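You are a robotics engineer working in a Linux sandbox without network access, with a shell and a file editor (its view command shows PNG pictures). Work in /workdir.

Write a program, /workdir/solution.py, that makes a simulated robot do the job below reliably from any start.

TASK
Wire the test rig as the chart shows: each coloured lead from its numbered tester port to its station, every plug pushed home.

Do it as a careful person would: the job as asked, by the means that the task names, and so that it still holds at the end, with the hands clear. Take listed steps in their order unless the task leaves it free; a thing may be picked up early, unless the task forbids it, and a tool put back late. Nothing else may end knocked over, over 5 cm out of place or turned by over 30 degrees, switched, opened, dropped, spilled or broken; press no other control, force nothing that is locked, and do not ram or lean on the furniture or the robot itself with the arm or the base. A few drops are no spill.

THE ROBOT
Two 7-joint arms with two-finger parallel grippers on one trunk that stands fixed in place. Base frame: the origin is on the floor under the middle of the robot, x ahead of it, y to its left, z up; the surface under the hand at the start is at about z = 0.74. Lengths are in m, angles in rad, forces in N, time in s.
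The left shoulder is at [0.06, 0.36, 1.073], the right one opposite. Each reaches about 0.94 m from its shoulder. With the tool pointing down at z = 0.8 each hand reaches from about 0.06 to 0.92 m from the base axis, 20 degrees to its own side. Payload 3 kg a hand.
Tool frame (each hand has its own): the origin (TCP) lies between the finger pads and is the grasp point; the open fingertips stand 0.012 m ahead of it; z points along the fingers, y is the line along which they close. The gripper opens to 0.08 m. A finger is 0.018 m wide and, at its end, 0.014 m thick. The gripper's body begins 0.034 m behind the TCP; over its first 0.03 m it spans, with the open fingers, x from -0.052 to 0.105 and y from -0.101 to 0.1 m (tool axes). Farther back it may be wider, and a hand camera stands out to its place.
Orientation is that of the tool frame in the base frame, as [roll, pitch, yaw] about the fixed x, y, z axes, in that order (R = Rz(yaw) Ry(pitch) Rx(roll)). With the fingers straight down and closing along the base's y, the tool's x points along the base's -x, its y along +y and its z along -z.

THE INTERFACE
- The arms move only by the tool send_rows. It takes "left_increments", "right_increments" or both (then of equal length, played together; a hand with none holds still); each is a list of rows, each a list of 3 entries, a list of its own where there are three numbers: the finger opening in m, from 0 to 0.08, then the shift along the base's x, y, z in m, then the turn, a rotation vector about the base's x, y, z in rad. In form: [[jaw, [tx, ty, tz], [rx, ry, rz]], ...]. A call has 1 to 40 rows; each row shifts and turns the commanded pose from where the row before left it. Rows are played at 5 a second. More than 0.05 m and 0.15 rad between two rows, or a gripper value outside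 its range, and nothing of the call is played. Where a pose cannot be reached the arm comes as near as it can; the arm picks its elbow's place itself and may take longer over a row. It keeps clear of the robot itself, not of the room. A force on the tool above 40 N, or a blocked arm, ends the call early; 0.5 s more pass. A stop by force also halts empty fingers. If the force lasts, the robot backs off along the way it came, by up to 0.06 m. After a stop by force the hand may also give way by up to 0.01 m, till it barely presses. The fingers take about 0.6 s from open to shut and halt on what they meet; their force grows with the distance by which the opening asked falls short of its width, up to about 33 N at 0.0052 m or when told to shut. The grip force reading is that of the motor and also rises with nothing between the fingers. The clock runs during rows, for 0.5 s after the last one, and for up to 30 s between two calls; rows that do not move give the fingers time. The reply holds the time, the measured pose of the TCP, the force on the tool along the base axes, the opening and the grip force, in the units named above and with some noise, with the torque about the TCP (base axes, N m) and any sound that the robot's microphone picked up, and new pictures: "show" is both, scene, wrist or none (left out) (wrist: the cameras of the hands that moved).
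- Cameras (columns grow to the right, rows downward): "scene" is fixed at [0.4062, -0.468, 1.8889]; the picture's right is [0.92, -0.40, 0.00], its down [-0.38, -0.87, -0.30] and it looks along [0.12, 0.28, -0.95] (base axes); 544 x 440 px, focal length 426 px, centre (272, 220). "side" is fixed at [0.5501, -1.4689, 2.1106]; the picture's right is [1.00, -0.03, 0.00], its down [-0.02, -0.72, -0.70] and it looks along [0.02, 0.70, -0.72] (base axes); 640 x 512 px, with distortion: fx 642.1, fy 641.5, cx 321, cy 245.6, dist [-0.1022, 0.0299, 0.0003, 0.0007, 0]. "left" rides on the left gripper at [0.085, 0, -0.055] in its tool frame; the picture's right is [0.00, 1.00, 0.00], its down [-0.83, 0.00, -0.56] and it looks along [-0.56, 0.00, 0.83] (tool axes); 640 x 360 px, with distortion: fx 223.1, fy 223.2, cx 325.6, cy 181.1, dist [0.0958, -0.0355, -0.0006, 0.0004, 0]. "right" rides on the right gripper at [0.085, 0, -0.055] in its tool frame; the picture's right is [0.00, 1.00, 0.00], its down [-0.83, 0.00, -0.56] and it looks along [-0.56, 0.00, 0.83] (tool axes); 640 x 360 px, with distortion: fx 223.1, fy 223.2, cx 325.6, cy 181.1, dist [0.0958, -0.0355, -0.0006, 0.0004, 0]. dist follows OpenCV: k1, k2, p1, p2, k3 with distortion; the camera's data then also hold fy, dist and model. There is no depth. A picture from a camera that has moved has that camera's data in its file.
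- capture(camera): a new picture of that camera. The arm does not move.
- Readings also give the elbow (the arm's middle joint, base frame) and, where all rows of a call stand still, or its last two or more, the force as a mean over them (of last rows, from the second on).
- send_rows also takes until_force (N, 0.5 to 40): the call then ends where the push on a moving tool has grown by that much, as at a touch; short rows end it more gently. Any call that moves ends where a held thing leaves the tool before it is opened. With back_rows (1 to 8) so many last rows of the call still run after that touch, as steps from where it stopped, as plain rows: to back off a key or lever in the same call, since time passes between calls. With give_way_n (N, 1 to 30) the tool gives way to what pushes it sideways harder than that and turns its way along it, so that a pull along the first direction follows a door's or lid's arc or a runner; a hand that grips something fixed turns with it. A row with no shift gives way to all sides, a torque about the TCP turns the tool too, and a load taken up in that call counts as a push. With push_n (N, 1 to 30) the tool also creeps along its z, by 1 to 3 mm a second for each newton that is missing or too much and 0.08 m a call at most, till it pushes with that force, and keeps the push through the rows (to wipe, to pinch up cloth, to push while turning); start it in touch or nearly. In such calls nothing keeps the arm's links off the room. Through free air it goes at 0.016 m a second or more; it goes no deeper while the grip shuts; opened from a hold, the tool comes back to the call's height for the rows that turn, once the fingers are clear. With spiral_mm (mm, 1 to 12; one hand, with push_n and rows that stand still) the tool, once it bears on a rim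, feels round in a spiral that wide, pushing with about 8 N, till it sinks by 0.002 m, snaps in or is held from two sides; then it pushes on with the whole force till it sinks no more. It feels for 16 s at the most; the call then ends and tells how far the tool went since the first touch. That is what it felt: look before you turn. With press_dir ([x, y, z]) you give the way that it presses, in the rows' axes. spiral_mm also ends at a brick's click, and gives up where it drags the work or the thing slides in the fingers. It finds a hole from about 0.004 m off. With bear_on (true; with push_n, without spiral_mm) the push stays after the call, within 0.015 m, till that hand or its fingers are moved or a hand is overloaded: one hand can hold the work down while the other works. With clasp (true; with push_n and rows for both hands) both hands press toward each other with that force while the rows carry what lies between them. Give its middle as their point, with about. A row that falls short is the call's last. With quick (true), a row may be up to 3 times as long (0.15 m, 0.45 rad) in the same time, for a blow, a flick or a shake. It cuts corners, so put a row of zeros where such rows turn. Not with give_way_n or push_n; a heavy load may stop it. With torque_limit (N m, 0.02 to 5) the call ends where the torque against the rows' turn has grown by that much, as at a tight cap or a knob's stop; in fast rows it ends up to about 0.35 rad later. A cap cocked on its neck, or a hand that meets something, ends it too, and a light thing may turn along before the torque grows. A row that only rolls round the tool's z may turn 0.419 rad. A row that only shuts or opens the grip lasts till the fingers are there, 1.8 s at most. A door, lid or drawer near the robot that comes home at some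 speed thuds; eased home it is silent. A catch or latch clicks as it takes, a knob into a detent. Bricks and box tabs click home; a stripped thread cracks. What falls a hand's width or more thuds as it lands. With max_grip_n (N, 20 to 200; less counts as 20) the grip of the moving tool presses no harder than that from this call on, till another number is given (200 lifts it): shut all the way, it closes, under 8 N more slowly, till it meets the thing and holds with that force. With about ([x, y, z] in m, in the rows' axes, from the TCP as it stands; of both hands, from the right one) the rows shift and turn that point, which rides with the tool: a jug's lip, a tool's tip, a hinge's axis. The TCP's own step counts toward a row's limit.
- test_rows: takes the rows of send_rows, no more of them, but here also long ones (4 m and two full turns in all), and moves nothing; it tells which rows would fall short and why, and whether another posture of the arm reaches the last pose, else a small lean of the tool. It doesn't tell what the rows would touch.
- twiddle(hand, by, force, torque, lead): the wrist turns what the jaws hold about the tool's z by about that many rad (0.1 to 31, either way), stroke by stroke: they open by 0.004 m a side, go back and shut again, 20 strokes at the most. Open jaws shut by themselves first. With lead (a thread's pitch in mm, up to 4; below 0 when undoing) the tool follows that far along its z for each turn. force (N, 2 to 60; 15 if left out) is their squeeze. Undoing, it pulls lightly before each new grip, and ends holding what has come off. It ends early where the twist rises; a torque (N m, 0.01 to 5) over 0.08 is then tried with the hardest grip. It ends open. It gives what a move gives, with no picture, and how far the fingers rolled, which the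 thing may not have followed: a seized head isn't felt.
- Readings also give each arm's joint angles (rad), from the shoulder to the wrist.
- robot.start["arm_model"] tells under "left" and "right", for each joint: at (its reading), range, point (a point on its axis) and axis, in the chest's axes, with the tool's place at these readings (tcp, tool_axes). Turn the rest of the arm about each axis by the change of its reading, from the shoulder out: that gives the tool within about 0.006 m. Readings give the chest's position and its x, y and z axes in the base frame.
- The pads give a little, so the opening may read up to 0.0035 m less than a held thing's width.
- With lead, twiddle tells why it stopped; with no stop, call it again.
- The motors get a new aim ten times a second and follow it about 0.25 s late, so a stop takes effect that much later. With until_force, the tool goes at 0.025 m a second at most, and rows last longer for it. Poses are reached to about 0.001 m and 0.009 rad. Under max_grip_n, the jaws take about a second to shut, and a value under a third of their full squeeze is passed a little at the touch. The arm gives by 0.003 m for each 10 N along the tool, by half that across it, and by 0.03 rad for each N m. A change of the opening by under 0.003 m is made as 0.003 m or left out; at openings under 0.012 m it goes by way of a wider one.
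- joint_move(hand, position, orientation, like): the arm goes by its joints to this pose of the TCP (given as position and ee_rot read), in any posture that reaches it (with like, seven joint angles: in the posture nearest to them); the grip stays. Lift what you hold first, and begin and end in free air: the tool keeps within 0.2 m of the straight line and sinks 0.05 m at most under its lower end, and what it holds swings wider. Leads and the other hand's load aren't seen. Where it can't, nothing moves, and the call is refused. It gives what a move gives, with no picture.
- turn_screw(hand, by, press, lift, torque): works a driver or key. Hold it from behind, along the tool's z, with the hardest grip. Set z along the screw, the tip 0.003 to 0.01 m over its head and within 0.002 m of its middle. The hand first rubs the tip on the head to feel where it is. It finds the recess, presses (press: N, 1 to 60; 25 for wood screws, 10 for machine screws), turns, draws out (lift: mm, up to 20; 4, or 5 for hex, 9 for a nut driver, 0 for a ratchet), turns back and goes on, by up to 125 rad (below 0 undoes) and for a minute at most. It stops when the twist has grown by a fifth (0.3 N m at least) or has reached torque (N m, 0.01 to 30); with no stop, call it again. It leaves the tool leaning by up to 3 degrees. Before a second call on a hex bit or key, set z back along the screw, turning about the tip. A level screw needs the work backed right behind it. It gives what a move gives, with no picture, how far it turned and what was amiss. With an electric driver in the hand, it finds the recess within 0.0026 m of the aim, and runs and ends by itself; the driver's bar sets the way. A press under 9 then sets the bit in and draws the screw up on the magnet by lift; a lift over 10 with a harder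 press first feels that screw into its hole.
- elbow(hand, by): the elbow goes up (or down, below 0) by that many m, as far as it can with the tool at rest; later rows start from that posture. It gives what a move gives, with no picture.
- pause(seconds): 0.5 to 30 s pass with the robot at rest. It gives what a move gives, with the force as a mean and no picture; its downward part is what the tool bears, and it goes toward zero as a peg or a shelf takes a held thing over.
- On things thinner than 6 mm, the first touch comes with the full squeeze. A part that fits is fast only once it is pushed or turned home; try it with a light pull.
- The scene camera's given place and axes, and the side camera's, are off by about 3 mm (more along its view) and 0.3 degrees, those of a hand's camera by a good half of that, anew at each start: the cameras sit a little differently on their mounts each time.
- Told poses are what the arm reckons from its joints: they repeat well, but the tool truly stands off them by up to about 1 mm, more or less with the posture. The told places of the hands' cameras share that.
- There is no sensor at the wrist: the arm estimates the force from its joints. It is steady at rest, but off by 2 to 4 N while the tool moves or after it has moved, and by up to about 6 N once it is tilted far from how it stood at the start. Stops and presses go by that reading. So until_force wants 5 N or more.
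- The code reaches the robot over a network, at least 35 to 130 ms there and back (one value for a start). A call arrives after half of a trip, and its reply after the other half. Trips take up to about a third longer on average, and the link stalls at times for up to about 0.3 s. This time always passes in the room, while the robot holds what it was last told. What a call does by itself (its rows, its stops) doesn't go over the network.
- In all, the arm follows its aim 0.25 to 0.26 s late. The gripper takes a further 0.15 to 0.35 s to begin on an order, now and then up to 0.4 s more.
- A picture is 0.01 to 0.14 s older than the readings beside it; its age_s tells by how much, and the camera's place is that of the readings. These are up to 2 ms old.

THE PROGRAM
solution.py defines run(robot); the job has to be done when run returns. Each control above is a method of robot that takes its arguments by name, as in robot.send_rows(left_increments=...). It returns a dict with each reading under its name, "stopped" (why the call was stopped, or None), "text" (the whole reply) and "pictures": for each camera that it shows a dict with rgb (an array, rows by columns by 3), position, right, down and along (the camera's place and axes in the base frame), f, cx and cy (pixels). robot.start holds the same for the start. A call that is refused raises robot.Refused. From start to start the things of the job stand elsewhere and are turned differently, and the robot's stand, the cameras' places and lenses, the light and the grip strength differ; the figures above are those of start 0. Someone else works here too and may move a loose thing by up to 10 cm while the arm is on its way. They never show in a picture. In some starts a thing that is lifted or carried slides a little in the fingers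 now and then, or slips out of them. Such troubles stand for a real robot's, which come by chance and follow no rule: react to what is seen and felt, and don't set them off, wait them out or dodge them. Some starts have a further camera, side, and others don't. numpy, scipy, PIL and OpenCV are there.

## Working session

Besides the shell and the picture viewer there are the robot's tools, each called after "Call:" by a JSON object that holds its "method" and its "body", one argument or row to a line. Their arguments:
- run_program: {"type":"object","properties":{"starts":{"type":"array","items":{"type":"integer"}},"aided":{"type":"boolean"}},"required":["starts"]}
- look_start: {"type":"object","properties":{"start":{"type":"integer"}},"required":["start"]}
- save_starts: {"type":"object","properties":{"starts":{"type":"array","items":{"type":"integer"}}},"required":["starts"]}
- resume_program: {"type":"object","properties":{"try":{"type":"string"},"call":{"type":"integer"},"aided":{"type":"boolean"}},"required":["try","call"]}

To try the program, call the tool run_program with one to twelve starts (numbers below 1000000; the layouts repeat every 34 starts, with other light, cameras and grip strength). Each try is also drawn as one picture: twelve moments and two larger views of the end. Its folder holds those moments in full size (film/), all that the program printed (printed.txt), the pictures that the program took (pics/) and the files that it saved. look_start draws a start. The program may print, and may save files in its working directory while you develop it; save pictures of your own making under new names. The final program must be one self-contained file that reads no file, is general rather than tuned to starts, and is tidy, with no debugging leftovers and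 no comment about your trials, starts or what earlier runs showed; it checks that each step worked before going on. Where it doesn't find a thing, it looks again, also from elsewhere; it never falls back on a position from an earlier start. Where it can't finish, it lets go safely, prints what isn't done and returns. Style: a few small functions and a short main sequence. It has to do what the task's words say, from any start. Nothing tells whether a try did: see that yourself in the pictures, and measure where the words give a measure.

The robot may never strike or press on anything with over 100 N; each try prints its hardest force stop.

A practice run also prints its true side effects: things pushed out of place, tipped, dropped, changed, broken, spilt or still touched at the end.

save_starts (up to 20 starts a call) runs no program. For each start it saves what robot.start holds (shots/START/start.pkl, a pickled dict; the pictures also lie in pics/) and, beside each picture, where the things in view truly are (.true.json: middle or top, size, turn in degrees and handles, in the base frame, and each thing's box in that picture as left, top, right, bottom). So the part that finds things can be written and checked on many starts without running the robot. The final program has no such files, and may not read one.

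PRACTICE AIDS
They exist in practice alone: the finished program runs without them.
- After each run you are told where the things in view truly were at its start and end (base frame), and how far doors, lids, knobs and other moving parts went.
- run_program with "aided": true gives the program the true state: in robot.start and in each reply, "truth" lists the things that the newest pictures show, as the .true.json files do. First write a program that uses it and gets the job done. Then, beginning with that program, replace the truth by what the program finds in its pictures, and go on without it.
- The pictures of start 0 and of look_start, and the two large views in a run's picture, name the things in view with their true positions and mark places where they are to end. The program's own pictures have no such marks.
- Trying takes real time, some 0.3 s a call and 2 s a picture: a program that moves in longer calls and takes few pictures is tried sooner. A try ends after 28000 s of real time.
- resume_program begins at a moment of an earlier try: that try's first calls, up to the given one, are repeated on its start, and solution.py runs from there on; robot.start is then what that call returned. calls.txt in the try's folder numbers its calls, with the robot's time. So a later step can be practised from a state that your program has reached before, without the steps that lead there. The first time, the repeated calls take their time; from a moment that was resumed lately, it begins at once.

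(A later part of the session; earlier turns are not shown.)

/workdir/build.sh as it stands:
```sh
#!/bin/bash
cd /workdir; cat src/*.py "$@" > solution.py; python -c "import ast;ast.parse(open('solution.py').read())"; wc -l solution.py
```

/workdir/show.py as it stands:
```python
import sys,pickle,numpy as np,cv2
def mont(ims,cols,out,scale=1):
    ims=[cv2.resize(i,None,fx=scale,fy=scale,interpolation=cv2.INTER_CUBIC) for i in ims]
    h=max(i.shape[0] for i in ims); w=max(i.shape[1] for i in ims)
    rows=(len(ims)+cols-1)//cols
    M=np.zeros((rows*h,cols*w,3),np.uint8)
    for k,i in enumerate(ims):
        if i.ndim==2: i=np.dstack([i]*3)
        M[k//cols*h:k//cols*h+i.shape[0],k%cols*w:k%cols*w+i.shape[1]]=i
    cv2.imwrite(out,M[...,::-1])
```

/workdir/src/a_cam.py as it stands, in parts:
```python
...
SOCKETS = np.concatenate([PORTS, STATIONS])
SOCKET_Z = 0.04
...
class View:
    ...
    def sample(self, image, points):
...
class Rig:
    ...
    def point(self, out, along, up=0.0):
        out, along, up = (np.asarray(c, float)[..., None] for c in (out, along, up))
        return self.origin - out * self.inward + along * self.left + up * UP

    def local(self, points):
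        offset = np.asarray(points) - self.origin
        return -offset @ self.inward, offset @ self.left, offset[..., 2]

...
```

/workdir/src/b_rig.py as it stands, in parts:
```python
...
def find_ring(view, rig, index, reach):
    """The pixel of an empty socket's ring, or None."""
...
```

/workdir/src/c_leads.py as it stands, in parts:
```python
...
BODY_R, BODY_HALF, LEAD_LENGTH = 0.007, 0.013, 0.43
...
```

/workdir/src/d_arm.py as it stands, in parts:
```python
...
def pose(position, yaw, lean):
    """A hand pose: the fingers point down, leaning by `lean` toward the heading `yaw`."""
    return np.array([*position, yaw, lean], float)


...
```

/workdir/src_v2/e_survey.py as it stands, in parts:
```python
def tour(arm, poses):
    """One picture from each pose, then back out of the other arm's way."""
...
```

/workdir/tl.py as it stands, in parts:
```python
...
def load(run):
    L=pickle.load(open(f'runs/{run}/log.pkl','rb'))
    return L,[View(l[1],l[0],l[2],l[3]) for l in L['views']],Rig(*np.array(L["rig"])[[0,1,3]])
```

```bash
cd /workdir; cat exp/dbg.py exp/proud.py tl.py
```

```text
import sys, pickle, time
LOG = {'views': [], 'maps': []}
PAL=np.array([[255,40,40],[255,140,20],[240,220,0],[30,200,60],[50,110,255],[170,70,240],[255,255,255]],float)
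def drawmap(M,plugs=()):
    im=(M.layers@PAL+M.top[...,None]*35).clip(0,255).astype(np.uint8)
    im=np.ascontiguousarray(im[:,::-1]); W=im.shape[1]
    def px(o,u): return (int(round(W-1-(u-MAP_ALONG[0,0])/MAP_CELL)),int(round((o-MAP_OUT[0,0])/MAP_CELL)))
    for u in SOCKETS: cv2.line(im,px(.004,u),px(.012,u),(0,255,255),2)
    for o in (.1,.2,.3,.4): cv2.line(im,px(o,-.72),px(o,.68),(0,70,70),1)
    for p in plugs:
        o,u,_=M.rig.local(p.centre); o2,u2,_=M.rig.local(p.centre+heading(p.yaw)*.04)
        cv2.line(im,px(o,u),px(o2,u2),(0,255,255),1); cv2.putText(im,'%d'%(p.score*100),px(o-.012,u+.012),0,.4,(200,200,200))
    return im
def savemap(M,name,plugs=None):
    if plugs is None: plugs=[p for c in COLOURS for p in M.plugs[c]]
    im=drawmap(M,plugs); cv2.putText(im,name,(5,im.shape[0]-8),0,.5,(255,255,255))
    cv2.imwrite('map%02d.png'%len(LOG['maps']),im[...,::-1]); LOG['maps'].append(name)
_look=Arm.look
def look(self):
    v=_look(self); LOG['views'].append((self.name,self.reply['pictures'][self.name],v.tool,self.mount.copy(),self.reply['time_s'],self.reply.get('truth'))); return v
Arm.look=look
_move=Arm.move
def move(self,*poses,**kw):
    ok=_move(self,*poses,**kw)
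    print('   move',self.name,'t',self.reply['time_s'],np.round(poses[-1],3),'err',np.round((self.pose-poses[-1])*1e3,1),'F',self.reading('wrist_force'),'w',self.reading('gripper_width'),'q',np.round(self.reading('joint angles'),1),'' if ok else 'SHORT')
    return ok
Arm.move=move
def _t(): return LOG['views'][-1][4] if LOG['views'] else 0
def _calls(robot):
    for n in ('send_rows','joint_move','test_rows','elbow','capture'):
        def w(f,n):
            def g(**k):
                r=f(**k); LOG['n']=LOG.get('n',0)+1
                if n=='test_rows':
                    if 'short' in r['text']: print('   test',list(k)[0][:5],r['text'][:110])
                elif n=='joint_move': print('   JOINT',k['hand'],r['time_s'],np.round(k['position'],3),np.round(r[k['hand']+'_joint angles'],1),r['stopped'] or '')
                elif 'spiral_mm' in k: print('   SPIRAL',r['text'][:300].replace('\n',' | '))
                elif r.get('stopped') or r.get('heard') not in (None,'snap'): print('   !!',r['time_s'],(r['stopped'] or '')[:110],r.get('heard'))
                return r
            return g
        setattr(robot,n,w(getattr(robot,n),n))
_B=BenchMap.__init__
def B(self,views,rig):
    _B(self,views,rig); LOG['rig']=(*rig.origin,rig.yaw); name='%d t%.0f c%d'%(len(LOG['maps']),_t(),LOG.get('n',0)); print('MAP',name,'|',' '.join('%s(%.2f,%.2f)'%(c[0],*rig.local(p.centre)[:2]) for c in COLOURS for p in self.plugs[c])); savemap(self,name); LOG.setdefault('mapviews',[]).append(len(LOG['views']))
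BenchMap.__init__=B
def _truth(arm,colour,centre):
    T=[t for t in arm.reply.get('truth',[]) if t['name']==colour+' plug']
    if not T: return None
    t=min(T,key=lambda t:np.linalg.norm(t['centre']-centre)); return np.round((centre-t['centre'])*1e3,1),t.get('tilt')
_pick=pick_plug
def pick_plug(arm,rig,plug):
    print('PICK',arm.name,plug.colour,np.round(rig.local(plug.centre),3),round(plug.yaw,2)); LOG.setdefault('fits',[]).append((len(LOG['views']),plug.colour,plug.centre,plug.yaw)); LOG['col']=plug.colour
    h=_pick(arm,rig,plug); print(' hold',np.round(h[0]*1e3,1),'level',round(np.degrees(h[1]),1),'w',arm.reading('gripper_width'),'grip',arm.reading('gripper_force')); return h
_sp=sight_plug
def sight_plug(arm,rig,plug):
    p=_sp(arm,rig,plug); print(' SIGHT score %.2f pitch %.1f z %.1f'%(p.score,np.degrees(p.pitch),p.centre[2]*1e3-747),'truth',_truth(arm,p.colour,p.centre)); return p
_refit=refit
def refit(views,rig,plug,pitch):
    p=_refit(views,rig,plug,pitch); print(' fit',round(float(p.score),2),np.round((p.centre-plug.centre)*1e3,1),round(p.yaw-plug.yaw,2),'pitch %.1f'%np.degrees(p.pitch)); return p
_pinch=pinch_lead
def pinch_lead(arm,rig,colour,grasp,gap):
    print('PINCH',arm.name,colour,np.round(rig.local(grasp[:3]),3),round(grasp[3],2),gap); _pinch(arm,rig,colour,grasp,gap); print(' w',arm.reading('gripper_width'))
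_rake=rake
def rake(arm,rig,out,along): print('RAKE',arm.name,out,along); _rake(arm,rig,out,along)
_insert=insert
STAND=True
def insert(arm,rig,seated):
    index=int(np.argmin(abs(SOCKETS-rig.local(seated[:3])[1])))
    if STAND: arm.look(); LOG.setdefault('stand',[]).append((len(LOG['views'])-1,LOG['col'],index))
    print(' socket',index); ok=_insert(arm,rig,seated); print(' INSERT',ok); return ok
_push=push
def push(arm,rig,seated,idle):
    tr=[]; rest=arm.rest
    def r(*a,**kw):
        rest(*a,**kw)
        if a[0]>1: tr.append(((arm.pose-seated)[:3]*1e3,idle-arm.force(),arm.reply.get('heard')))
    arm.rest=r
    try: ok=_push(arm,rig,seated,idle)
    finally: del arm.rest
    print(' PUSH',ok,' '.join('%.1f:%.0f%s'%(p[0],f[0],'*' if h else '') for p,f,h in tr),'| yz',np.round(tr[0][0][1:],1),np.round(tr[-1][0][1:],1),'Fyz',np.round(tr[-1][1][1:],1),'w',arm.reading('gripper_width')); return ok
_ps=plug_state
def plug_state(arm,rig,index):
    s=_ps(arm,rig,index); print('STATE',index,s); LOG.setdefault('states',[]).append((len(LOG['views'])-1,index,s)); return s
_rc=read_chart
def read_chart(arms,rig):
    LOG['rig']=(*rig.origin,rig.yaw); LOG['chart']=len(LOG['views']); w=_rc(arms,rig); print('CHART',{c:(int(a),int(b)) for c,(a,b) in w.items()},len(LOG['views'])-LOG['chart']); return w
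_ll=lower_lead
def lower_lead(arm,hang,end):
    rig=Rig(*np.array(LOG['rig'])[[0,1,3]]); print('LOWER',np.round(rig.local(hang[:3])[:2],3),np.round(rig.local(end[:3])[:2],3)); _ll(arm,hang,end)
_pp=pull_plug
def pull_plug(arm,rig,index): print('PULL',arm.name,index); _pp(arm,rig,index)
_run=run
def run(robot):
    out=sys.stdout; sys.stdout=open('out.txt','w',buffering=1); t=time.time()
    np.set_printoptions(suppress=True,linewidth=200)
    try: _calls(robot); _run(robot)
    except Exception:
        import traceback; traceback.print_exc(file=sys.stdout); print(traceback.format_exc()[-300:],file=out)
    finally:
        pickle.dump(LOG,open('log.pkl','wb')); print('real',time.time()-t); sys.stdout.flush(); sys.stdout=out; print(open('out.txt').read().split('\n')[-3][:100])


_wire = wire
def wire(job):
    amiss = _wire(job); print('RESULT', amiss)
    try:
        for colour, k, by in (('blue', 1, 0.005), ('green', 0, 0.007), ('white', 1, 0.0085), ('red', 0, 0.006), ('orange', 1, 0.01)):
            arm, rig, index = job.arm_for(colour), job.rig, job.wiring[colour][k]
            base = seated_pose(rig, index); grasp_in_socket(arm, base); arm.heard = ''; arm.move(shifted(base, -by), step=0.002); arm.rest(2)
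            print('PROUD', index, by, np.round((arm.pose - base)[:3] * 1e3, 1), arm.heard); release_plug(arm); withdraw(arm)
            s = plug_state(arm, rig, index)
            if s == 'proud': press_home(arm, rig, index); withdraw(arm); plug_state(arm, rig, index)
    except Trouble as e: print('ENDED', repr(e))
    return amiss
STEPS = 45
import pickle,time,glob
exec(''.join(open(f).read() for f in sorted(glob.glob('src/[a-y]_*.py'))))
from show import mont
_d=open('exp/dbg.py').read(); exec(_d[_d.index('PAL='):_d.index('def savemap')])
np.set_printoptions(suppress=True,linewidth=200,precision=4)
def load(run):
    L=pickle.load(open(f'runs/{run}/log.pkl','rb'))
    return L,[View(l[1],l[0],l[2],l[3]) for l in L['views']],Rig(*np.array(L["rig"])[[0,1,3]])
```

```bash
cd /workdir; cat > t14.py <<'E'
exec(open('tl.py').read())
import sys
ims=[]
for run in sys.argv[1:]:
    L,V,rig=load(run)
    for k,index,s in L['states'][14:]:
        v=V[k]
        o,a=np.mgrid[-0.01:0.05:0.0004,0.015:-0.015:-0.0004]
        im=v.sample(v.rgb,rig.point(o,SOCKETS[index]+a,SOCKET_Z+BODY_R)).copy()
        T=[t for t in (L['views'][k][5] or []) if t['name'].endswith('plug')]
        d=''
        if T:
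            t=min(T,key=lambda t:np.linalg.norm(np.array(t['centre'])-rig.point(0.013,SOCKETS[index],0.04)))
            q=np.array(rig.local(np.array(t['centre'])))-[0.013,SOCKETS[index],0.04]
            if np.linalg.norm(q)<0.02: d='%.1f'%(q[0]*1e3)
        cv2.putText(im,s[:4]+d,(1,145),0,.4,(0,255,255)); cv2.putText(im,run[9:]+'/%d'%index,(1,10),0,.35,(0,255,255))
        cv2.line(im,(0,25),(6,25),(0,255,0),1)
        ims.append(im)
mont(ims,13,'v/a.png',1.5)
E
python t14.py 019_start5 019_start7 019_start9 019_start10 019_start11 019_start12 019_start13 019_start14
```

```text
(no output)
```

View /workdir/v/a.png

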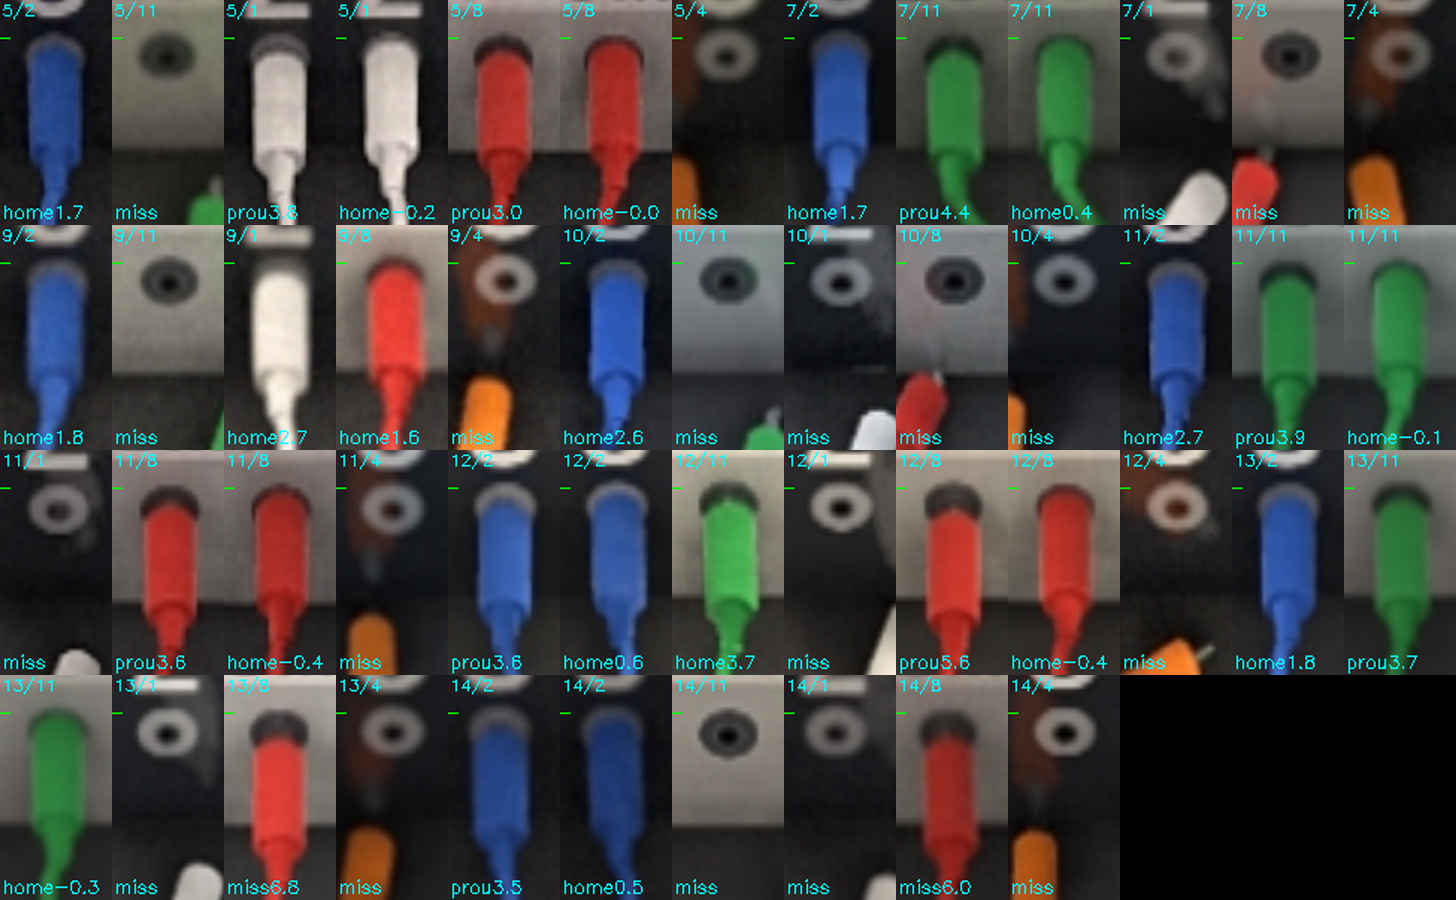

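```bash
cd /workdir; cat > t15.py <<'E'
exec(open('tl.py').read())
import sys
W={'red': (8, 0), 'white': (7, 1), 'blue': (9, 2), 'green': (11, 3), 'orange': (10, 4), 'yellow': (12, 5), 'purple': (13, 6)}
col={i:c for c in W for i in W[c]}
def gap(view,rig,index):
    outs=np.arange(0.018,-0.004,-0.0002)
    ridge=view.sample(view.rgb.astype(np.float32),rig.point(outs[:,None],SOCKETS[index]+np.array([-0.001,0,0.001]),SOCKET_Z+BODY_R)).mean(1)
    unlike=np.linalg.norm(ridge-ridge[:20].mean(0),axis=1)
    rel=unlike/np.linalg.norm(ridge[:20].mean(0))
    k=np.argmax(rel>0.25)
    return outs[k],rel.max(),outs[np.argmax(unlike>0.5*unlike[:k+15].max())]
R=[]
for run in sys.argv[1:]:
    L,V,rig=load(run)
    for n,(k,index,s) in enumerate(L['states']):
        v=V[k]
        T=[t for t in (L['views'][k][5] or []) if t['name'].endswith('plug')]
        d=np.nan
        if T:
            t=min(T,key=lambda t:np.linalg.norm(np.array(t['centre'])-rig.point(0.013,SOCKETS[index],0.04)))
            q=np.array(rig.local(np.array(t['centre'])))-[0.013,SOCKETS[index],0.04]
            if np.linalg.norm(q)<0.02: d=q[0]*1e3; x=t['centre'][0]
        g=gap(v,rig,index)
        R.append((run[9:],n,index,col[index],s,d,g[0]*1e3,g[2]*1e3,g[1]))
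for c in W:
    for i in W[c]:
        print(c,i,' '.join('%.1f/%.1f(%.1f)'%(r[6],r[7],r[5]) for r in R if r[2]==i and r[1]<14))
for r in R:
    if r[1]>=14: print(r[0],r[2],r[3],r[4],'%.1f'%r[5],'-> %.1f %.1f rel %.2f'%r[6:])
E
python t15.py 019_start5 019_start7 019_start9 019_start10 019_start11 019_start12 019_start13 019_start14
```

```text
red 8 1.8/2.0(-0.0) 0.6/0.2(-0.7) 1.4/1.8(-0.4) 1.0/1.0(-0.5) 2.0/2.0(-0.4) 1.6/1.6(-0.4) 1.4/1.2(-0.2) 1.6/2.0(-0.0)
red 0 1.6/1.0(-0.2) 0.8/0.0(-0.4) 1.8/1.6(-0.3) 1.4/1.0(-0.5) 1.6/0.8(-0.3) 1.0/1.0(-0.4) 1.4/1.2(-0.2) 1.2/1.2(-0.3)
white 7 1.4/1.2(0.0) -0.2/-0.4(-0.9) 1.4/1.6(-0.4) 0.8/0.4(-0.6) 1.6/1.4(-0.4) 1.0/0.8(-0.5) 1.2/1.2(-0.1) 1.8/2.0(0.1)
white 1 0.8/0.0(-0.2) 0.2/-0.6(-0.3) 0.8/0.2(-0.3) 1.0/0.2(-0.4) 1.6/0.6(-0.3) 0.6/0.0(-0.4) 0.4/-0.2(-0.2) 0.6/-0.2(-0.4)
blue 9 1.8/2.0(-0.1) 0.6/0.8(0.4) 2.2/2.8(-0.3) 1.2/1.4(-0.5) 2.0/2.2(-0.3) 1.4/1.8(-0.4) 1.4/1.8(-0.2) 1.4/2.2(-0.2)
blue 2 1.0/0.0(-0.3) 0.6/-0.4(-0.3) 0.8/0.4(-0.2) 1.0/0.0(-0.4) 1.4/1.0(-0.3) 0.4/-0.6(-0.4) 0.4/-0.8(-0.2) 3.8/6.6(-0.5)
green 11 0.6/1.8(-0.6) 1.8/2.6(0.4) 1.0/1.6(-0.0) 0.8/1.2(0.7) 1.6/2.0(-0.1) 1.4/1.6(0.7) 1.0/1.4(-0.3) 1.6/1.2(-1.1)
green 3 1.0/0.4(-0.3) 1.8/2.2(-0.2) 0.2/-0.8(-0.2) 0.0/-0.6(-0.4) 0.8/0.4(-0.2) 0.4/0.0(-0.4) 0.6/0.2(-0.3) 1.2/0.2(-0.6)
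orange 10 1.2/1.8(-0.5) 1.6/1.8(1.2) 0.8/0.8(-0.1) 0.6/0.6(-0.3) 1.8/2.0(-0.2) 1.2/1.2(-0.3) 1.0/1.4(-0.3) 2.0/2.2(-1.0)
orange 4 1.6/1.2(-0.3) 1.4/0.6(-0.1) 1.0/0.6(-0.2) 0.4/-0.4(-0.4) 1.0/0.2(0.8) 1.4/0.6(-0.3) 1.4/1.0(0.7) 2.2/1.4(-0.7)
yellow 12 1.0/1.2(nan) 1.6/1.4(nan) 0.8/1.0(nan) 1.0/0.8(nan) 2.0/2.0(nan) 0.6/0.6(nan) 1.0/1.4(nan) 1.8/1.8(nan)
yellow 5 1.8/1.4(nan) 1.2/0.4(nan) 0.8/0.2(nan) 0.8/0.2(nan) 1.8/1.0(nan) 0.6/-0.4(nan) 1.0/0.6(nan) 2.0/1.6(nan)
purple 13 1.2/2.0(nan) 2.0/2.0(nan) 1.6/2.2(nan) 0.8/1.0(nan) 1.6/2.2(nan) -0.8/-0.4(nan) 1.0/2.4(nan) 2.0/2.6(nan)
purple 6 0.2/-0.6(nan) 1.2/0.4(nan) 0.6/-0.2(nan) 0.0/-1.0(nan) 0.4/-0.6(nan) -1.2/-1.6(nan) 0.0/-1.0(nan) 0.2/-0.2(nan)
5 2 blue home 1.7 -> 2.6 3.0 rel 0.82
5 11 green missing nan -> 10.2 9.8 rel 0.80
5 1 white proud 3.8 -> 4.4 4.2 rel 0.83
5 1 white home -0.2 -> 1.4 1.0 rel 0.84
5 8 red proud 3.0 -> 4.4 3.8 rel 0.70
5 8 red home -0.0 -> 2.0 2.0 rel 0.57
5 4 orange missing nan -> 12.2 11.0 rel 3.45
7 2 blue home 1.7 -> 2.6 2.8 rel 0.84
7 11 green proud 4.4 -> 4.2 3.8 rel 0.62
7 11 green home 0.4 -> 1.4 1.8 rel 0.41
7 1 white missing nan -> 12.8 11.2 rel 5.16
7 8 red missing nan -> 11.0 10.8 rel 0.87
7 4 orange missing nan -> 12.6 11.0 rel 3.62
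9 2 blue home 1.8 -> 2.8 3.0 rel 0.80
9 11 green missing nan -> 11.0 10.8 rel 0.90
9 1 white home 2.7 -> 3.0 2.6 rel 0.79
9 8 red home 1.6 -> 2.0 1.8 rel 0.59
9 4 orange missing nan -> 11.4 10.6 rel 1.97
10 2 blue home 2.6 -> 3.2 3.2 rel 0.80
10 11 green missing nan -> 10.4 10.4 rel 0.88
10 1 white missing nan -> 11.8 11.2 rel 3.41
10 8 red missing nan -> 10.8 10.6 rel 0.94
10 4 orange missing nan -> 12.0 10.8 rel 3.85
11 2 blue home 2.7 -> 3.6 4.0 rel 0.80
11 11 green proud 3.9 -> 4.0 3.8 rel 0.58
11 11 green home -0.1 -> 1.6 2.4 rel 0.51
11 1 white missing nan -> 13.2 11.8 rel 4.28
11 8 red proud 3.6 -> 5.4 4.8 rel 0.70
11 8 red home -0.4 -> 2.2 2.2 rel 0.56
11 4 orange missing nan -> 13.4 12.0 rel 2.83
12 2 blue proud 3.6 -> 4.6 5.0 rel 0.76
12 2 blue home 0.6 -> 1.0 1.2 rel 0.76
12 11 green home 3.7 -> 3.4 3.2 rel 0.56
12 1 white missing nan -> 12.2 11.4 rel 3.50
12 8 red proud 5.6 -> 6.6 6.2 rel 0.66
12 8 red home -0.4 -> 2.0 2.0 rel 0.62
12 4 orange missing nan -> 12.4 11.2 rel 3.05
13 2 blue home 1.8 -> 2.4 2.8 rel 0.78
13 11 green proud 3.7 -> 3.6 3.4 rel 0.60
13 11 green home -0.3 -> 1.0 1.4 rel 0.61
13 1 white missing nan -> 12.2 11.2 rel 3.88
13 8 red missing 6.8 -> 7.4 7.0 rel 0.66
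13 4 orange missing nan -> 12.6 11.0 rel 3.07
14 2 blue proud 3.5 -> 5.2 5.8 rel 0.73
14 2 blue home 0.5 -> 1.2 1.4 rel 0.73
14 11 green missing nan -> 11.8 11.6 rel 0.96
14 1 white missing nan -> 12.4 11.2 rel 3.17
14 8 red missing 6.0 -> 7.2 6.8 rel 0.69
14 4 orange missing nan -> 11.6 11.0 rel 3.80
```

```bash
cd /workdir; for d in runs/019_start*; do sed '/^RESULT/,$d' $d/out.txt | grep -E "PUSH" | awk '{print $2}' | sort | uniq -c | tr '\n' ' '; echo $d; done; echo; for d in runs/019_start*; do sed '/^RESULT/,$d' $d/out.txt | grep -E -B3 -A3 "PUSH (rim|jammed)" | grep -E "PUSH|socket|hold|INSERT" | cut -c1-220; done; grep -h SIGHT runs/019_start*/out.txt | awk '{ if ($5>4 || $5<-4 || $3<0.85) print}' | cut -c1-150
```

```text
     14 home       1 jammed runs/019_start10
     14 home       1 jammed runs/019_start11
     15 home       2 jammed       4 rim runs/019_start12
     14 home runs/019_start13
     15 home       2 jammed runs/019_start14
     14 home       1 jammed runs/019_start5
     14 home       7 jammed       1 rim runs/019_start7
     16 home runs/019_start9

 socket 7
 PUSH jammed -11.2:0 -9.3:0 -8.5:0 -7.4:3 -6.8:5 -5.4:7 -5.0:10 -4.7:12 -4.4:17 -4.2:19 | yz [0. 0.] [-0.6 -1.5] Fyz [-0.4 -0. ] w 0.0128
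 PUSH home -4.6:6 -4.2:9 -3.5:12 -0.5:9* 0.8:10 0.9:15 | yz [-0.6  1.7] [-0.2  2.3] Fyz [-0.4 -0.3] w 0.0128
 INSERT True
 socket 1
 PUSH jammed -11.7:-0 -9.4:-0 -8.6:0 -7.3:3 -6.6:5 -5.6:7 -4.8:7 -4.3:12 -4.1:15 -3.9:19 | yz [-0.6  0. ] [-0.7 -1.6] Fyz [-2.9 -1.8] w 0.0128
 PUSH home -4.2:7 -4.0:10 -3.3:13 -2.8:15 -2.3:17 1.5:10* 1.6:14 | yz [-0.3  1.7] [-0.5  0.8] Fyz [-4.4 -1.3] w 0.0128
 INSERT True
 socket 1
 PUSH jammed -11.4:0 -10.3:-0 -8.5:-0 -7.2:0 -6.4:3 -5.5:4 -4.5:6 -3.5:7 -2.8:11 -2.1:14 -1.7:15 -1.4:20 | yz [-0.4 -0.1] [-0.2 -1.6] Fyz [-3.4 -3.3] w 0.0129
 PUSH home -1.9:8 -1.9:12 1.3:11* 2.2:10 2.4:15 | yz [-0.   1.3] [-0.1  1.4] Fyz [-4.8 -1.9] w 0.0129
 INSERT True
 PUSH rim -12.0:0 -10.2:1 -8.8:2 -8.6:7 -8.6:11 | yz [-0.5 -0.1] [-0.2 -0.5] Fyz [-0.9 -2.6] w 0.0129
 PUSH rim -12.1:-0 -11.1:0 -9.6:-0 -8.7:2 -8.5:7 -8.4:12 | yz [-0.6  3. ] [-0.5  2.9] Fyz [ 1.1 -2. ] w 0.0129
 PUSH home -11.9:2 -10.8:2 -9.1:2 -7.7:1 -7.1:5 -6.0:7 -5.0:8 -4.3:10 -3.8:12 -3.1:16 -0.5:11 0.8:11* 0.8:15 | yz [-0.4 -2.7] [ 0.7 -3.8] Fyz [-0.1 -0. ] w 0.0129
 PUSH rim -11.3:-0 -9.6:-1 -8.6:0 -8.6:6 -8.6:9 -8.5:12 | yz [ 0.9 -0.1] [ 0.3 -0.2] Fyz [-1.2 -1.4] w 0.0129
 PUSH rim -12.1:1 -11.1:1 -8.8:-0 -8.3:1 -8.1:6 -8.1:9 -7.6:15 | yz [0.1 2.7] [-0.1  1.5] Fyz [-3.7 -2.5] w 0.0129
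 PUSH jammed -11.5:1 -9.9:2 -8.9:1 -7.6:3 -7.1:6 -5.6:6 -5.5:10 -5.4:13 -4.9:18 | yz [ 0.2 -3.1] [ 0.1 -4.7] Fyz [0.3 1.5] w 0.0129
 PUSH home -5.6:5 -4.4:9 -4.1:10 -3.2:13 -2.8:16 0.9:9* 0.9:15 | yz [ 0.4 -1.8] [ 0.1 -1.1] Fyz [-0.2  0.2] w 0.0129
 INSERT True
 socket 7
 PUSH jammed -11.6:-0 -10.4:-0 -10.0:3 -9.0:4 -7.9:7 -6.7:7 -6.2:11 -5.9:14 -5.5:18 -5.4:21 | yz [-0.3  0.2] [ 0.2 -1. ] Fyz [-2.4  0.4] w 0.0129
 PUSH home -5.8:7 -5.7:11 -4.9:13 -1.6:8* -0.9:11 -0.9:15 | yz [0.3 1.6] [0.3 1.9] Fyz [-1.8 -0.6] w 0.0129
 INSERT True
 socket 1
 PUSH jammed -11.5:-0 -10.0:0 -9.2:1 -7.7:1 -6.6:5 -6.0:7 -4.7:8 -4.2:10 -3.9:14 -3.6:17 -3.3:21 | yz [ 0.3 -0.3] [ 0.2 -1.7] Fyz [-6.2 -1.2] w 0.0125
 PUSH home -3.7:4 -3.7:8 -3.3:12 0.2:9* 1.2:8 1.2:12 1.3:19 | yz [1.1 0.8] [0.7 1.1] Fyz [-5.1 -0.2] w 0.0129
 INSERT True
 PUSH jammed -11.6:-1 -10.2:-1 -8.2:0 -7.1:2 -6.5:2 -5.5:5 -4.3:7 -3.8:9 -3.1:11 -2.7:16 -2.6:17 -2.3:22 | yz [ 0.5 -1.1] [-0.1 -2.3] Fyz [-3.7 -4. ] w 0.0126
 PUSH home -2.8:6 -2.7:12 -2.4:15 0.7:9* 1.8:10 2.0:14 | yz [0.6 1. ] [0.3 0.4] Fyz [-4.6 -0.3] w 0.0126
 INSERT True
 PUSH rim -11.9:-1 -10.6:0 -8.6:0 -7.7:2 -7.6:7 -7.6:9 -7.4:13 | yz [-0.6 -0. ] [ 0.1 -1.2] Fyz [-0.5  1.8] w 0.0129
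 PUSH jammed -11.7:-0 -10.5:-0 -8.6:1 -7.2:2 -7.2:5 -6.9:10 -6.6:13 -6.2:15 -5.6:17 -5.1:17 -4.3:18 | yz [-0.4  2.4] [-0.1 -1.7] Fyz [0.6 3.8] w 0.0129
 PUSH jammed -4.3:9 -4.2:12 -3.8:14 -2.9:15 -2.1:17 -0.8:19 | yz [-0.1  3.1] [-0.3 -0.1] Fyz [-1.3  4.9] w 0.0129
 PUSH jammed -0.9:7 -0.5:13 0.0:13 0.4:16 1.4:18 | yz [0.2 5.9] [0.2 3.9] Fyz [-0.3  1.8] w 0.0129
 PUSH jammed 1.2:7 1.4:12 1.8:14 3.2:15 4.0:15 | yz [-0.1  2. ] [-0.  -0.6] Fyz [-0.5  0.2] w 0.0132
 INSERT False
 socket 7
 PUSH jammed -11.8:-1 -9.9:-1 -9.1:-2 -7.7:1 -6.6:4 -6.2:5 -5.2:6 -4.9:8 -4.2:12 -4.0:13 -3.0:16 -1.9:16 -1.8:19 | yz [ 0.5 -0.4] [ 0.2 -2.5] Fyz [-0.   0.5] w 0.0129
 PUSH home -2.0:7 -1.5:10 -1.0:11 3.2:8* 3.2:12 3.3:15 | yz [-0.1  0.2] [-0.2  1.4] Fyz [ 1.  -1.8] w 0.0129
 INSERT True
 PUSH jammed -12.0:0 -10.3:1 -9.0:1 -8.0:3 -7.2:5 -6.7:8 -5.5:9 -5.3:12 -5.1:15 -4.9:18 -3.7:19 | yz [-0.2  0.1] [-1.1 -2.7] Fyz [-3.  -2.4] w 0.0129
 PUSH jammed -4.1:6 -3.4:12 -3.1:13 -2.8:16 -2.2:19 | yz [-0.7  0.6] [-1.3 -0. ] Fyz [-2.2 -0.2] w 0.0129
 PUSH home -2.5:7 -2.5:11 -2.2:14 1.3:9* 2.0:11 2.3:15 | yz [-0.6  2.8] [-0.2  2.1] Fyz [-2.4 -1.2] w 0.0129
 INSERT True
 SIGHT score 0.88 pitch -7.9 z 1.6 truth (array([-0.2, -0.6,  1.6]), 90)
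 SIGHT score 0.90 pitch -6.7 z 1.4 truth (array([-1.6, -0.4,  1.4]), 90)
 SIGHT score 0.89 pitch -5.0 z 1.0 truth (array([-1.3, -1.1,  1. ]), 90)
 SIGHT score 0.96 pitch -7.8 z 1.6 truth (array([-0.7,  0.5, -0.4]), 83)
 SIGHT score 0.97 pitch -7.1 z 1.4 truth (array([-1.2, -1.2,  0.4]), 84)
 SIGHT score 0.97 pitch -6.0 z 1.2 truth (array([-1.2, -1.7,  0.2]), 85)
 SIGHT score 0.97 pitch -5.5 z 1.1 truth None
 SIGHT score 0.98 pitch -10.4 z 2.1 truth (array([0.4, 0.2, 0.1]), 80)
 SIGHT score 0.94 pitch -6.5 z 1.3 truth (array([-0.3,  1.1,  1.3]), 90)
 SIGHT score 0.91 pitch -7.1 z 1.5 truth (array([-1.2, -0.3,  0.5]), 88)
 SIGHT score 0.94 pitch -4.4 z 0.9 truth (array([ 1.5,  0.9, -0.1]), 85)
 SIGHT score 0.98 pitch -8.1 z 1.7 truth (array([ 0.3,  1.1, -0.3]), 82)
 SIGHT score 0.94 pitch -4.4 z 0.9 truth (array([ 0.5, -0.2, -0.1]), 86)
 SIGHT score 0.93 pitch -4.4 z 0.9 truth None
 SIGHT score 0.90 pitch -4.2 z 0.9 truth (array([-1.5, -0.9,  0.9]), 90)
 SIGHT score 0.95 pitch -8.2 z 1.7 truth (array([ 1.1,  1.8, -0.3]), 82)
 SIGHT score 0.87 pitch -19.2 z 3.6 truth (array([-0. ,  0.1,  1.6]), 79)
 SIGHT score 0.90 pitch -6.1 z 1.3 truth (array([0. , 0.2, 1.3]), 90)
 SIGHT score 0.96 pitch -9.3 z 1.9 truth (array([ 0.1, -1.5, -0.1]), 82)
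 SIGHT score 0.96 pitch -18.2 z 3.5 truth (array([ 0.9, -1.7, -0.5]), 72)
 SIGHT score 0.97 pitch -19.7 z 3.7 truth (array([ 0.4, -1.2, -0.3]), 71)
 SIGHT score 0.96 pitch -5.6 z 1.2 truth (array([-0.8,  0. ,  0.2]), 84)
 SIGHT score 0.97 pitch -9.9 z 2.0 truth None
```

```bash
cd /workdir; python - <<'E'
s=open('src/e_survey.py').read()
a=s.index('def plug_state')
s=s[:a]+'''def plug_gap(view, rig, index):
    """How far from the rig's face the colour of a plug's ridge ends."""
    out, aside = np.mgrid[0.018:-0.004:-0.0002, -0.002:0.0021:0.001]
    ridge = view.sample(view.rgb, rig.point(out, SOCKETS[index] + aside, SOCKET_Z + BODY_R)).mean(1)
    body = ridge[:20].mean(0)
    return out[np.argmax(np.linalg.norm(ridge - body, axis=1) > 0.3 * np.linalg.norm(body)), 0]


def plug_state(arm, rig, index):
    """Whether a socket's plug is "home", sticks out "proud" of it, or is "missing"."""
    view, = tour(arm, [pose(rig.point(0.065, SOCKETS[index], 0.165), rig.yaw, -0.05)])
    gap = plug_gap(view, rig, index)
    if gap > 0.009 and find_ring(view, rig, index, 0.003) is not None:
        return "missing"
    return "home" if gap < 0.0025 else "proud"
'''
open('src/e_survey.py','w').write(s)
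s=open('t15.py').read()
s=s.replace("g=gap(v,rig,index)","g=(plug_gap(v,rig,index),0,0)").replace("'%.1f/%.1f(%.1f)'%(r[6],r[7],r[5])","'%.1f'%r[6]")
open('t15.py','w').write(s)
E
python t15.py 019_start5 019_start7 019_start9 019_start10 019_start11 019_start12 019_start13 019_start14 | cut -c1-50 | paste - - -; grep -c STATE runs/01[678]*/out.txt
```

```text
red 8 1.6 0.2 0.8 0.8 1.6 1.2 1.0 1.0	red 0 1.2 0.4 1.4 0.8 1.2 0.6 1.0 0.8	white 7 1.4 -0.4 1.2 0.6 1.6 0.8 1.2 1.4
white 1 0.6 -0.0 0.6 0.8 1.4 0.4 0.4 0.2	blue 9 1.4 0.2 1.8 1.0 1.8 1.0 1.0 0.6	blue 2 0.4 -0.0 0.4 0.2 0.8 -0.0 -0.2 1.0
green 11 -0.2 1.4 0.6 0.4 1.0 1.2 -0.4 1.4	green 3 0.4 0.4 -0.4 -0.6 0.2 -0.2 -0.0 1.0	orange 10 0.8 1.2 0.6 0.4 1.4 1.0 0.6 1.6
orange 4 1.0 1.0 0.6 -0.0 0.6 0.6 0.6 1.8	yellow 12 0.6 1.2 0.6 0.6 1.6 0.4 0.6 1.6	yellow 5 1.2 0.8 0.4 0.4 1.2 0.2 0.6 1.6
purple 13 0.8 1.8 1.2 0.6 1.2 -1.2 -0.0 1.8	purple 6 -0.2 0.6 0.2 -0.8 -0.2 -1.2 -0.6 -0.0	5 2 blue home 1.7 -> 2.0 0.0 rel 0.00
5 11 green missing nan -> 9.8 0.0 rel 0.00	5 1 white proud 3.8 -> 4.2 0.0 rel 0.00	5 1 white home -0.2 -> 1.2 0.0 rel 0.00
5 8 red proud 3.0 -> 4.0 0.0 rel 0.00	5 8 red home -0.0 -> 1.8 0.0 rel 0.00	5 4 orange missing nan -> 12.0 0.0 rel 0.00
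7 2 blue home 1.7 -> 2.2 0.0 rel 0.00	7 11 green proud 4.4 -> 4.0 0.0 rel 0.00	7 11 green home 0.4 -> 1.0 0.0 rel 0.00
7 1 white missing nan -> 13.0 0.0 rel 0.00	7 8 red missing nan -> 10.4 0.0 rel 0.00	7 4 orange missing nan -> 12.2 0.0 rel 0.00
9 2 blue home 1.8 -> 2.2 0.0 rel 0.00	9 11 green missing nan -> 10.6 0.0 rel 0.00	9 1 white home 2.7 -> 2.8 0.0 rel 0.00
9 8 red home 1.6 -> 1.8 0.0 rel 0.00	9 4 orange missing nan -> 11.2 0.0 rel 0.00	10 2 blue home 2.6 -> 2.8 0.0 rel 0.00
10 11 green missing nan -> 10.2 0.0 rel 0.00	10 1 white missing nan -> 11.8 0.0 rel 0.00	10 8 red missing nan -> 10.6 0.0 rel 0.00
10 4 orange missing nan -> 11.8 0.0 rel 0.00	11 2 blue home 2.7 -> 3.0 0.0 rel 0.00	11 11 green proud 3.9 -> 4.0 0.0 rel 0.00
11 11 green home -0.1 -> 1.2 0.0 rel 0.00	11 1 white missing nan -> 13.0 0.0 rel 0.00	11 8 red proud 3.6 -> 5.0 0.0 rel 0.00
11 8 red home -0.4 -> 2.0 0.0 rel 0.00	11 4 orange missing nan -> 13.2 0.0 rel 0.00	12 2 blue proud 3.6 -> 4.0 0.0 rel 0.00
12 2 blue home 0.6 -> 0.6 0.0 rel 0.00	12 11 green home 3.7 -> 3.4 0.0 rel 0.00	12 1 white missing nan -> 12.0 0.0 rel 0.00
12 8 red proud 5.6 -> 6.4 0.0 rel 0.00	12 8 red home -0.4 -> 1.8 0.0 rel 0.00	12 4 orange missing nan -> 12.4 0.0 rel 0.00
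13 2 blue home 1.8 -> 1.8 0.0 rel 0.00	13 11 green proud 3.7 -> 3.2 0.0 rel 0.00	13 11 green home -0.3 -> -0.2 0.0 rel 0.00
13 1 white missing nan -> 12.0 0.0 rel 0.00	13 8 red missing 6.8 -> 7.2 0.0 rel 0.00	13 4 orange missing nan -> 12.2 0.0 rel 0.00
14 2 blue proud 3.5 -> 4.6 0.0 rel 0.00	14 2 blue home 0.5 -> 0.4 0.0 rel 0.00	14 11 green missing nan -> 11.4 0.0 rel 0.00
14 1 white missing nan -> 12.2 0.0 rel 0.00	14 8 red missing 6.0 -> 7.0 0.0 rel 0.00	14 4 orange missing nan -> 11.6 0.0 rel 0.00
runs/016_start0/out.txt:14
runs/016_start1/out.txt:14
runs/016_start2/out.txt:14
runs/016_start4/out.txt:14
runs/016_start5/out.txt:0
runs/016_start6/out.txt:14
runs/016_start7/out.txt:14
runs/016_start8/out.txt:14
runs/017_start0/out.txt:0
runs/017_start3/out.txt:0
runs/017_start7/out.txt:0
runs/017_start8/out.txt:0
runs/018_start0/out.txt:0
runs/018_start5/out.txt:0
runs/018_start7/out.txt:0
```

```bash
cd /workdir; grep -n -B14 -A8 thud runs/019_start12/out.txt | cut -c1-210; for s in 9 14; do grep -n -B40 PULL runs/019_start$s/out.txt | grep -v "   move" | cut -c1-200; done
```

```text
96-   move right t 314.4 [ 0.483 -0.42   1.13   0.    -0.1  ] err [ 0.  -0.3 -0.5 -0.1 -1. ] F [ 0.4 -2.8  1.1] w 0.0801 q [ 0.7 -0.5 -0.7  2.3 -0.3  1.4  0.1] 
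97-   move right t 317.2 [ 0.34  -0.53   1.073  0.     0.   ] err [-0.1  0.9  0.7  3.6  2. ] F [-0.4 -2.9  1. ] w 0.0801 q [ 0.3 -1.  -0.8  2.7 -0.6  1.4  0. ] 
98-MAP 4 t315 c159 | r(0.27,-0.47) r(0.21,-0.09) o(0.24,-0.42) o(0.08,-0.09) y(0.30,0.36) y(0.29,-0.02) g(0.32,-0.52) g(0.31,-0.14) b(0.24,0.52) b(0.25,0.14) p(0.37,0.18) p(0.36,-0.20) w(0.25,-0.32) w(0.25,0.06
99-PINCH right orange [ 0.115 -0.162  0.013] 0.93 0.018
100-   move right t 322.1 [ 0.67  -0.186  0.843  0.933  0.1  ] err [ 0.3 -0.9 -0.1 -8.9 -4. ] F [-2.5 -0.9  0.5] w 0.0176 q [ 0.9  0.7 -0.7  1.9  0.8  0.7 -1.2] 
101-   move right t 323.9 [ 0.657 -0.202  0.798  0.933  0.   ] err [-0.3 -0.1  0.6  5.3  3. ] F [-0.2 -1.8  1.9] w 0.0176 q [ 0.9  0.8 -0.7  1.9  0.7  0.7 -1.1] 
102-   move right t 324.9 [ 0.657 -0.202  0.771  0.933  0.   ] err [ 1.1  0.4 -0.3 -2.7 -0. ] F [ 1.1  0.8 -0.2] w 0.0176 q [ 0.9  0.9 -0.7  1.9  0.8  0.7 -1.2] 
103-   move right t 327.2 [ 0.657 -0.202  0.753  0.933  0.   ] err [-1.1  0.2 -0.3 -3.7  2. ] F [-1.  -1.1  1.5] w 0.0176 q [ 0.9  0.9 -0.6  1.9  0.8  0.7 -1.2] 
104- w 0.0031
105-   move right t 345.9 [ 0.584 -0.298  1.15   0.931  0.1  ] err [ 0.9 -0.3 -0.1  1.1  5. ] F [-1.  -0.7 -0.8] w 0.0031 q [ 1.2 -0.3 -1.   2.  -0.2  1.2 -0.7] 
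106-LOWER [ 0.34 -0.02] [ 0.34 -0.36]
107-   move right t 351.2 [ 0.433 -0.06   1.15  -1.57   0.   ] err [-0.6 -0.7 -0.2  4.9  2. ] F [-0.3 -2.   0.8] w 0.0031 q [-0.1 -0.3  0.7  2.1  0.2  1.3  2.1] 
108-   move right t 358.3 [ 0.433 -0.4    0.766 -1.57   0.   ] err [-0.7  0.1  0.5 -2.1 -3. ] F [ 3.  -0.6  3.2] w 0.0031 q [-0.3  0.3  0.1  2.7 -0.3  0.1  1.7] 
109-   move right t 361.4 [ 0.432 -0.351  0.98  -1.573  0.1  ] err [ 0.3 -0.4  0.6 -7.6  1. ] F [ 0.4 -0.8 -1.5] w 0.026 q [-0.3 -0.4  0.4  2.7  0.1  0.8  1.6] 
110:   !! 364.9  thud
111-   move right t 364.9 [ 0.34  -0.53   1.073  0.     0.   ] err [-0.3  0.6 -0.3  3.6  2. ] F [0.7 0.3 1.2] w 0.0801 q [-0.2 -0.8 -0.3  2.7 -0.2  1.2 -0.3] 
112-   move left t 368.4 [ 0.483  0.08   1.13   0.    -0.1  ] err [-1.7  0.6  0.9 -5.8  4. ] F [ 1.1 -1.7 -0.3] w 0.0801 q [ 0.8 -0.1 -0.2  2.   0.   1.3  0.6] 
113-   move left t 371.6 [ 0.483  0.34   1.13   0.    -0.1  ] err [ 0.3  0.8  0.3  6.8 -3. ] F [ 0.1 -2.   0.2] w 0.0801 q [ 0.6 -0.4 -0.5  2.3 -0.2  1.3  0.2] 
114-   move left t 374.9 [0.34  0.53  1.073 0.    0.   ] err [ 1.2 -1.1  1.4 -3.6  2. ] F [-0.3  0.9  1. ] w 0.0801 q [ 0.2 -0.9 -0.7  2.7 -0.5  1.3 -0.1] 
115-   move right t 377.3 [ 0.483 -0.16   1.13   0.    -0.1  ] err [ 0.4  0.9  1.2  3.6 -1. ] F [-1.7 -3.2  1.3] w 0.0801 q [ 0.2 -0.2  0.2  2.1  0.1  1.3  0.4] 
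116-   move right t 379.8 [ 0.483 -0.42   1.13   0.    -0.1  ] err [ 0.2 -0.4  0.1  3.2  2. ] F [ 0.5 -0.8  0.3] w 0.0801 q [-0.  -0.3 -0.1  2.3 -0.   1.3 -0.1] 
117-   move right t 382.2 [ 0.34  -0.53   1.073  0.     0.   ] err [-0.5 -0.5  0.3 -1.6  4. ] F [1.  0.  2.2] w 0.0801 q [-0.2 -0.7 -0.3  2.7 -0.2  1.2 -0.4] 
118-MAP 5 t381 c188 | r(0.27,-0.47) r(0.21,-0.09) o(0.34,-0.18) o(0.38,-0.47) y(0.29,-0.02) y(0.30,0.36) g(0.32,-0.52) g(0.31,-0.14) b(0.24,0.52) b(0.25,0.14) p(0.37,0.18) p(0.36,-0.20) w(0.25,-0.32) w(0.25,0.0
98-MAP 4 t309 c159 | r(0.23,-0.49) r(0.22,-0.12) o(0.30,-0.52) o(0.30,-0.14) y(0.29,-0.07) y(0.36,0.31) g(0.35,-0.48) g(0.34,-0.10) b(0.23,0.35) b(0.20,-0.03) p(0.39,0.18) p(0.38,-0.20) w(0.24,-0.01) 
99-PICK right orange [ 0.301 -0.52   0.007] -1.44
103- fit 0.96 [0.9 2.4 1.8] -0.09 pitch -9.1
104- fit 0.96 [0.9 2.4 1.9] -0.09 pitch -9.3
105- SIGHT score 0.96 pitch -9.3 z 1.9 truth (array([ 0.1, -1.5, -0.1]), 82)
109- hold [-5.5  0.  15.6] level 29.9 w 0.0125 grip 34.6
111-LOWER [0.237 0.039] [ 0.061 -0.19 ]
114- socket 10
119- PUSH home -11.2:-0 -9.7:0 -8.4:0 -7.1:1 -6.1:4 -5.2:7 -4.2:8 -3.7:10 -3.1:13 -2.2:16 1.6:9* 1.6:11 1.7:17 | yz [0.5 0.1] [ 0.4 -0.2] Fyz [-1.  -2.9] w 0.0125
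121- INSERT True
130-MAP 5 t398 c211 | r(0.22,-0.11) r(0.23,-0.49) o(0.28,0.05) y(0.36,0.31) y(0.29,-0.07) g(0.35,-0.48) g(0.34,-0.10) b(0.23,0.35) b(0.20,-0.03) p(0.39,0.18) p(0.38,-0.20) w(0.24,-0.39)
131:PULL right 10
--
149-MAP 6 t462 c238 | r(0.23,-0.49) r(0.23,-0.11) o(0.30,-0.53) o(0.30,-0.14) y(0.36,0.31) y(0.29,-0.07) g(0.35,-0.48) g(0.34,-0.10) b(0.23,0.35) b(0.20,-0.03) p(0.39,0.18) p(0.38,-0.20) w(0.24,-0.01)
150-PICK right orange [ 0.302 -0.528  0.007] -1.57
154- fit 0.96 [2.3 1.7 3.5] 0.05 pitch -18.2
155- fit 0.96 [2.3 1.7 3.5] 0.05 pitch -18.3
156- SIGHT score 0.96 pitch -18.2 z 3.5 truth (array([ 0.9, -1.7, -0.5]), 72)
160- hold [-4.3 -0.  15.4] level 30.0 w 0.0125 grip 34.5
162-LOWER [0.237 0.039] [ 0.059 -0.19 ]
165- socket 10
168- PUSH home -11.1:0 -10.3:-0 -8.7:-1 -7.1:-0 -6.5:2 -5.3:3 -5.0:5 -3.8:5 -3.0:9 -2.5:12 0.9:8* 1.8:8 1.8:14 | yz [ 0.9 -0.4] [ 0.3 -0.5] Fyz [ 4.7 -3.1] w 0.0125
170- INSERT True
173-   JOINT right 541.3 [ 0.34  -0.53   1.073] [ 0.2 -0.9 -0.6  2.7 -0.5  1.3 -0.1] 
180-MAP 7 t559 c289 | r(0.23,-0.49) r(0.23,-0.11) o(0.28,0.05) y(0.36,0.31) y(0.29,-0.07) g(0.35,-0.48) g(0.34,-0.10) b(0.20,-0.03) b(0.23,0.35) p(0.39,0.18) p(0.38,-0.20) w(0.24,-0.39) w(0.24,-0.01)
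181:PULL right 10
168-MAP 6 t536 c271 | r(0.23,-0.48) r(0.21,-0.10) y(0.37,0.26) y(0.36,-0.12) g(0.35,-0.32) g(0.34,0.06) b(0.22,0.35) b(0.31,-0.02) p(0.32,0.22) p(0.31,-0.16) w(0.23,-0.02) w(0.24,-0.40)
169-   test left_ left hand would fall short: row 5, 6, 7, 8, 9, 10 (row 5: joint 2, 7 at its end (1 is at the shoulder); short 
170-PICK right green [ 0.349 -0.322  0.007] -1.57
174- fit 0.97 [-0.  -1.4  1.2] -0.06 pitch -6.0
175- fit 0.97 [ 0.  -1.4  1.2] -0.06 pitch -6.0
176- SIGHT score 0.97 pitch -6.0 z 1.2 truth (array([-1.2, -1.7,  0.2]), 85)
180- hold [-5.6 -0.  15. ] level 30.0 w 0.0129 grip 33.9
182-LOWER [0.185 0.014] [ 0.06 -0.26]
184-   JOINT right 578.1 [ 0.538 -0.178  1.15 ] [-1.2 -1.   1.2  2.   0.7  1.5  0.8] 
186- socket 11
189- PUSH home -11.9:-0 -9.9:-1 -8.6:0 -7.7:2 -6.8:4 -5.9:7 -4.9:9 -4.3:11 -3.5:14 0.2:10* 0.6:9 0.7:16 | yz [-0.6 -0.5] [-0.6 -0.2] Fyz [-3.1 -1.4] w 0.0129
191- INSERT True
200-MAP 7 t627 c322 | r(0.23,-0.48) r(0.21,-0.10) y(0.37,0.26) y(0.36,-0.12) g(0.21,0.03) b(0.22,0.35) b(0.30,-0.02) p(0.32,0.22) p(0.31,-0.16) w(0.24,-0.40) w(0.23,-0.02)
201:PULL right 11
```

```bash
cd /workdir; ./build.sh exp/dbg.py
```

```text
1198 solution.py
```

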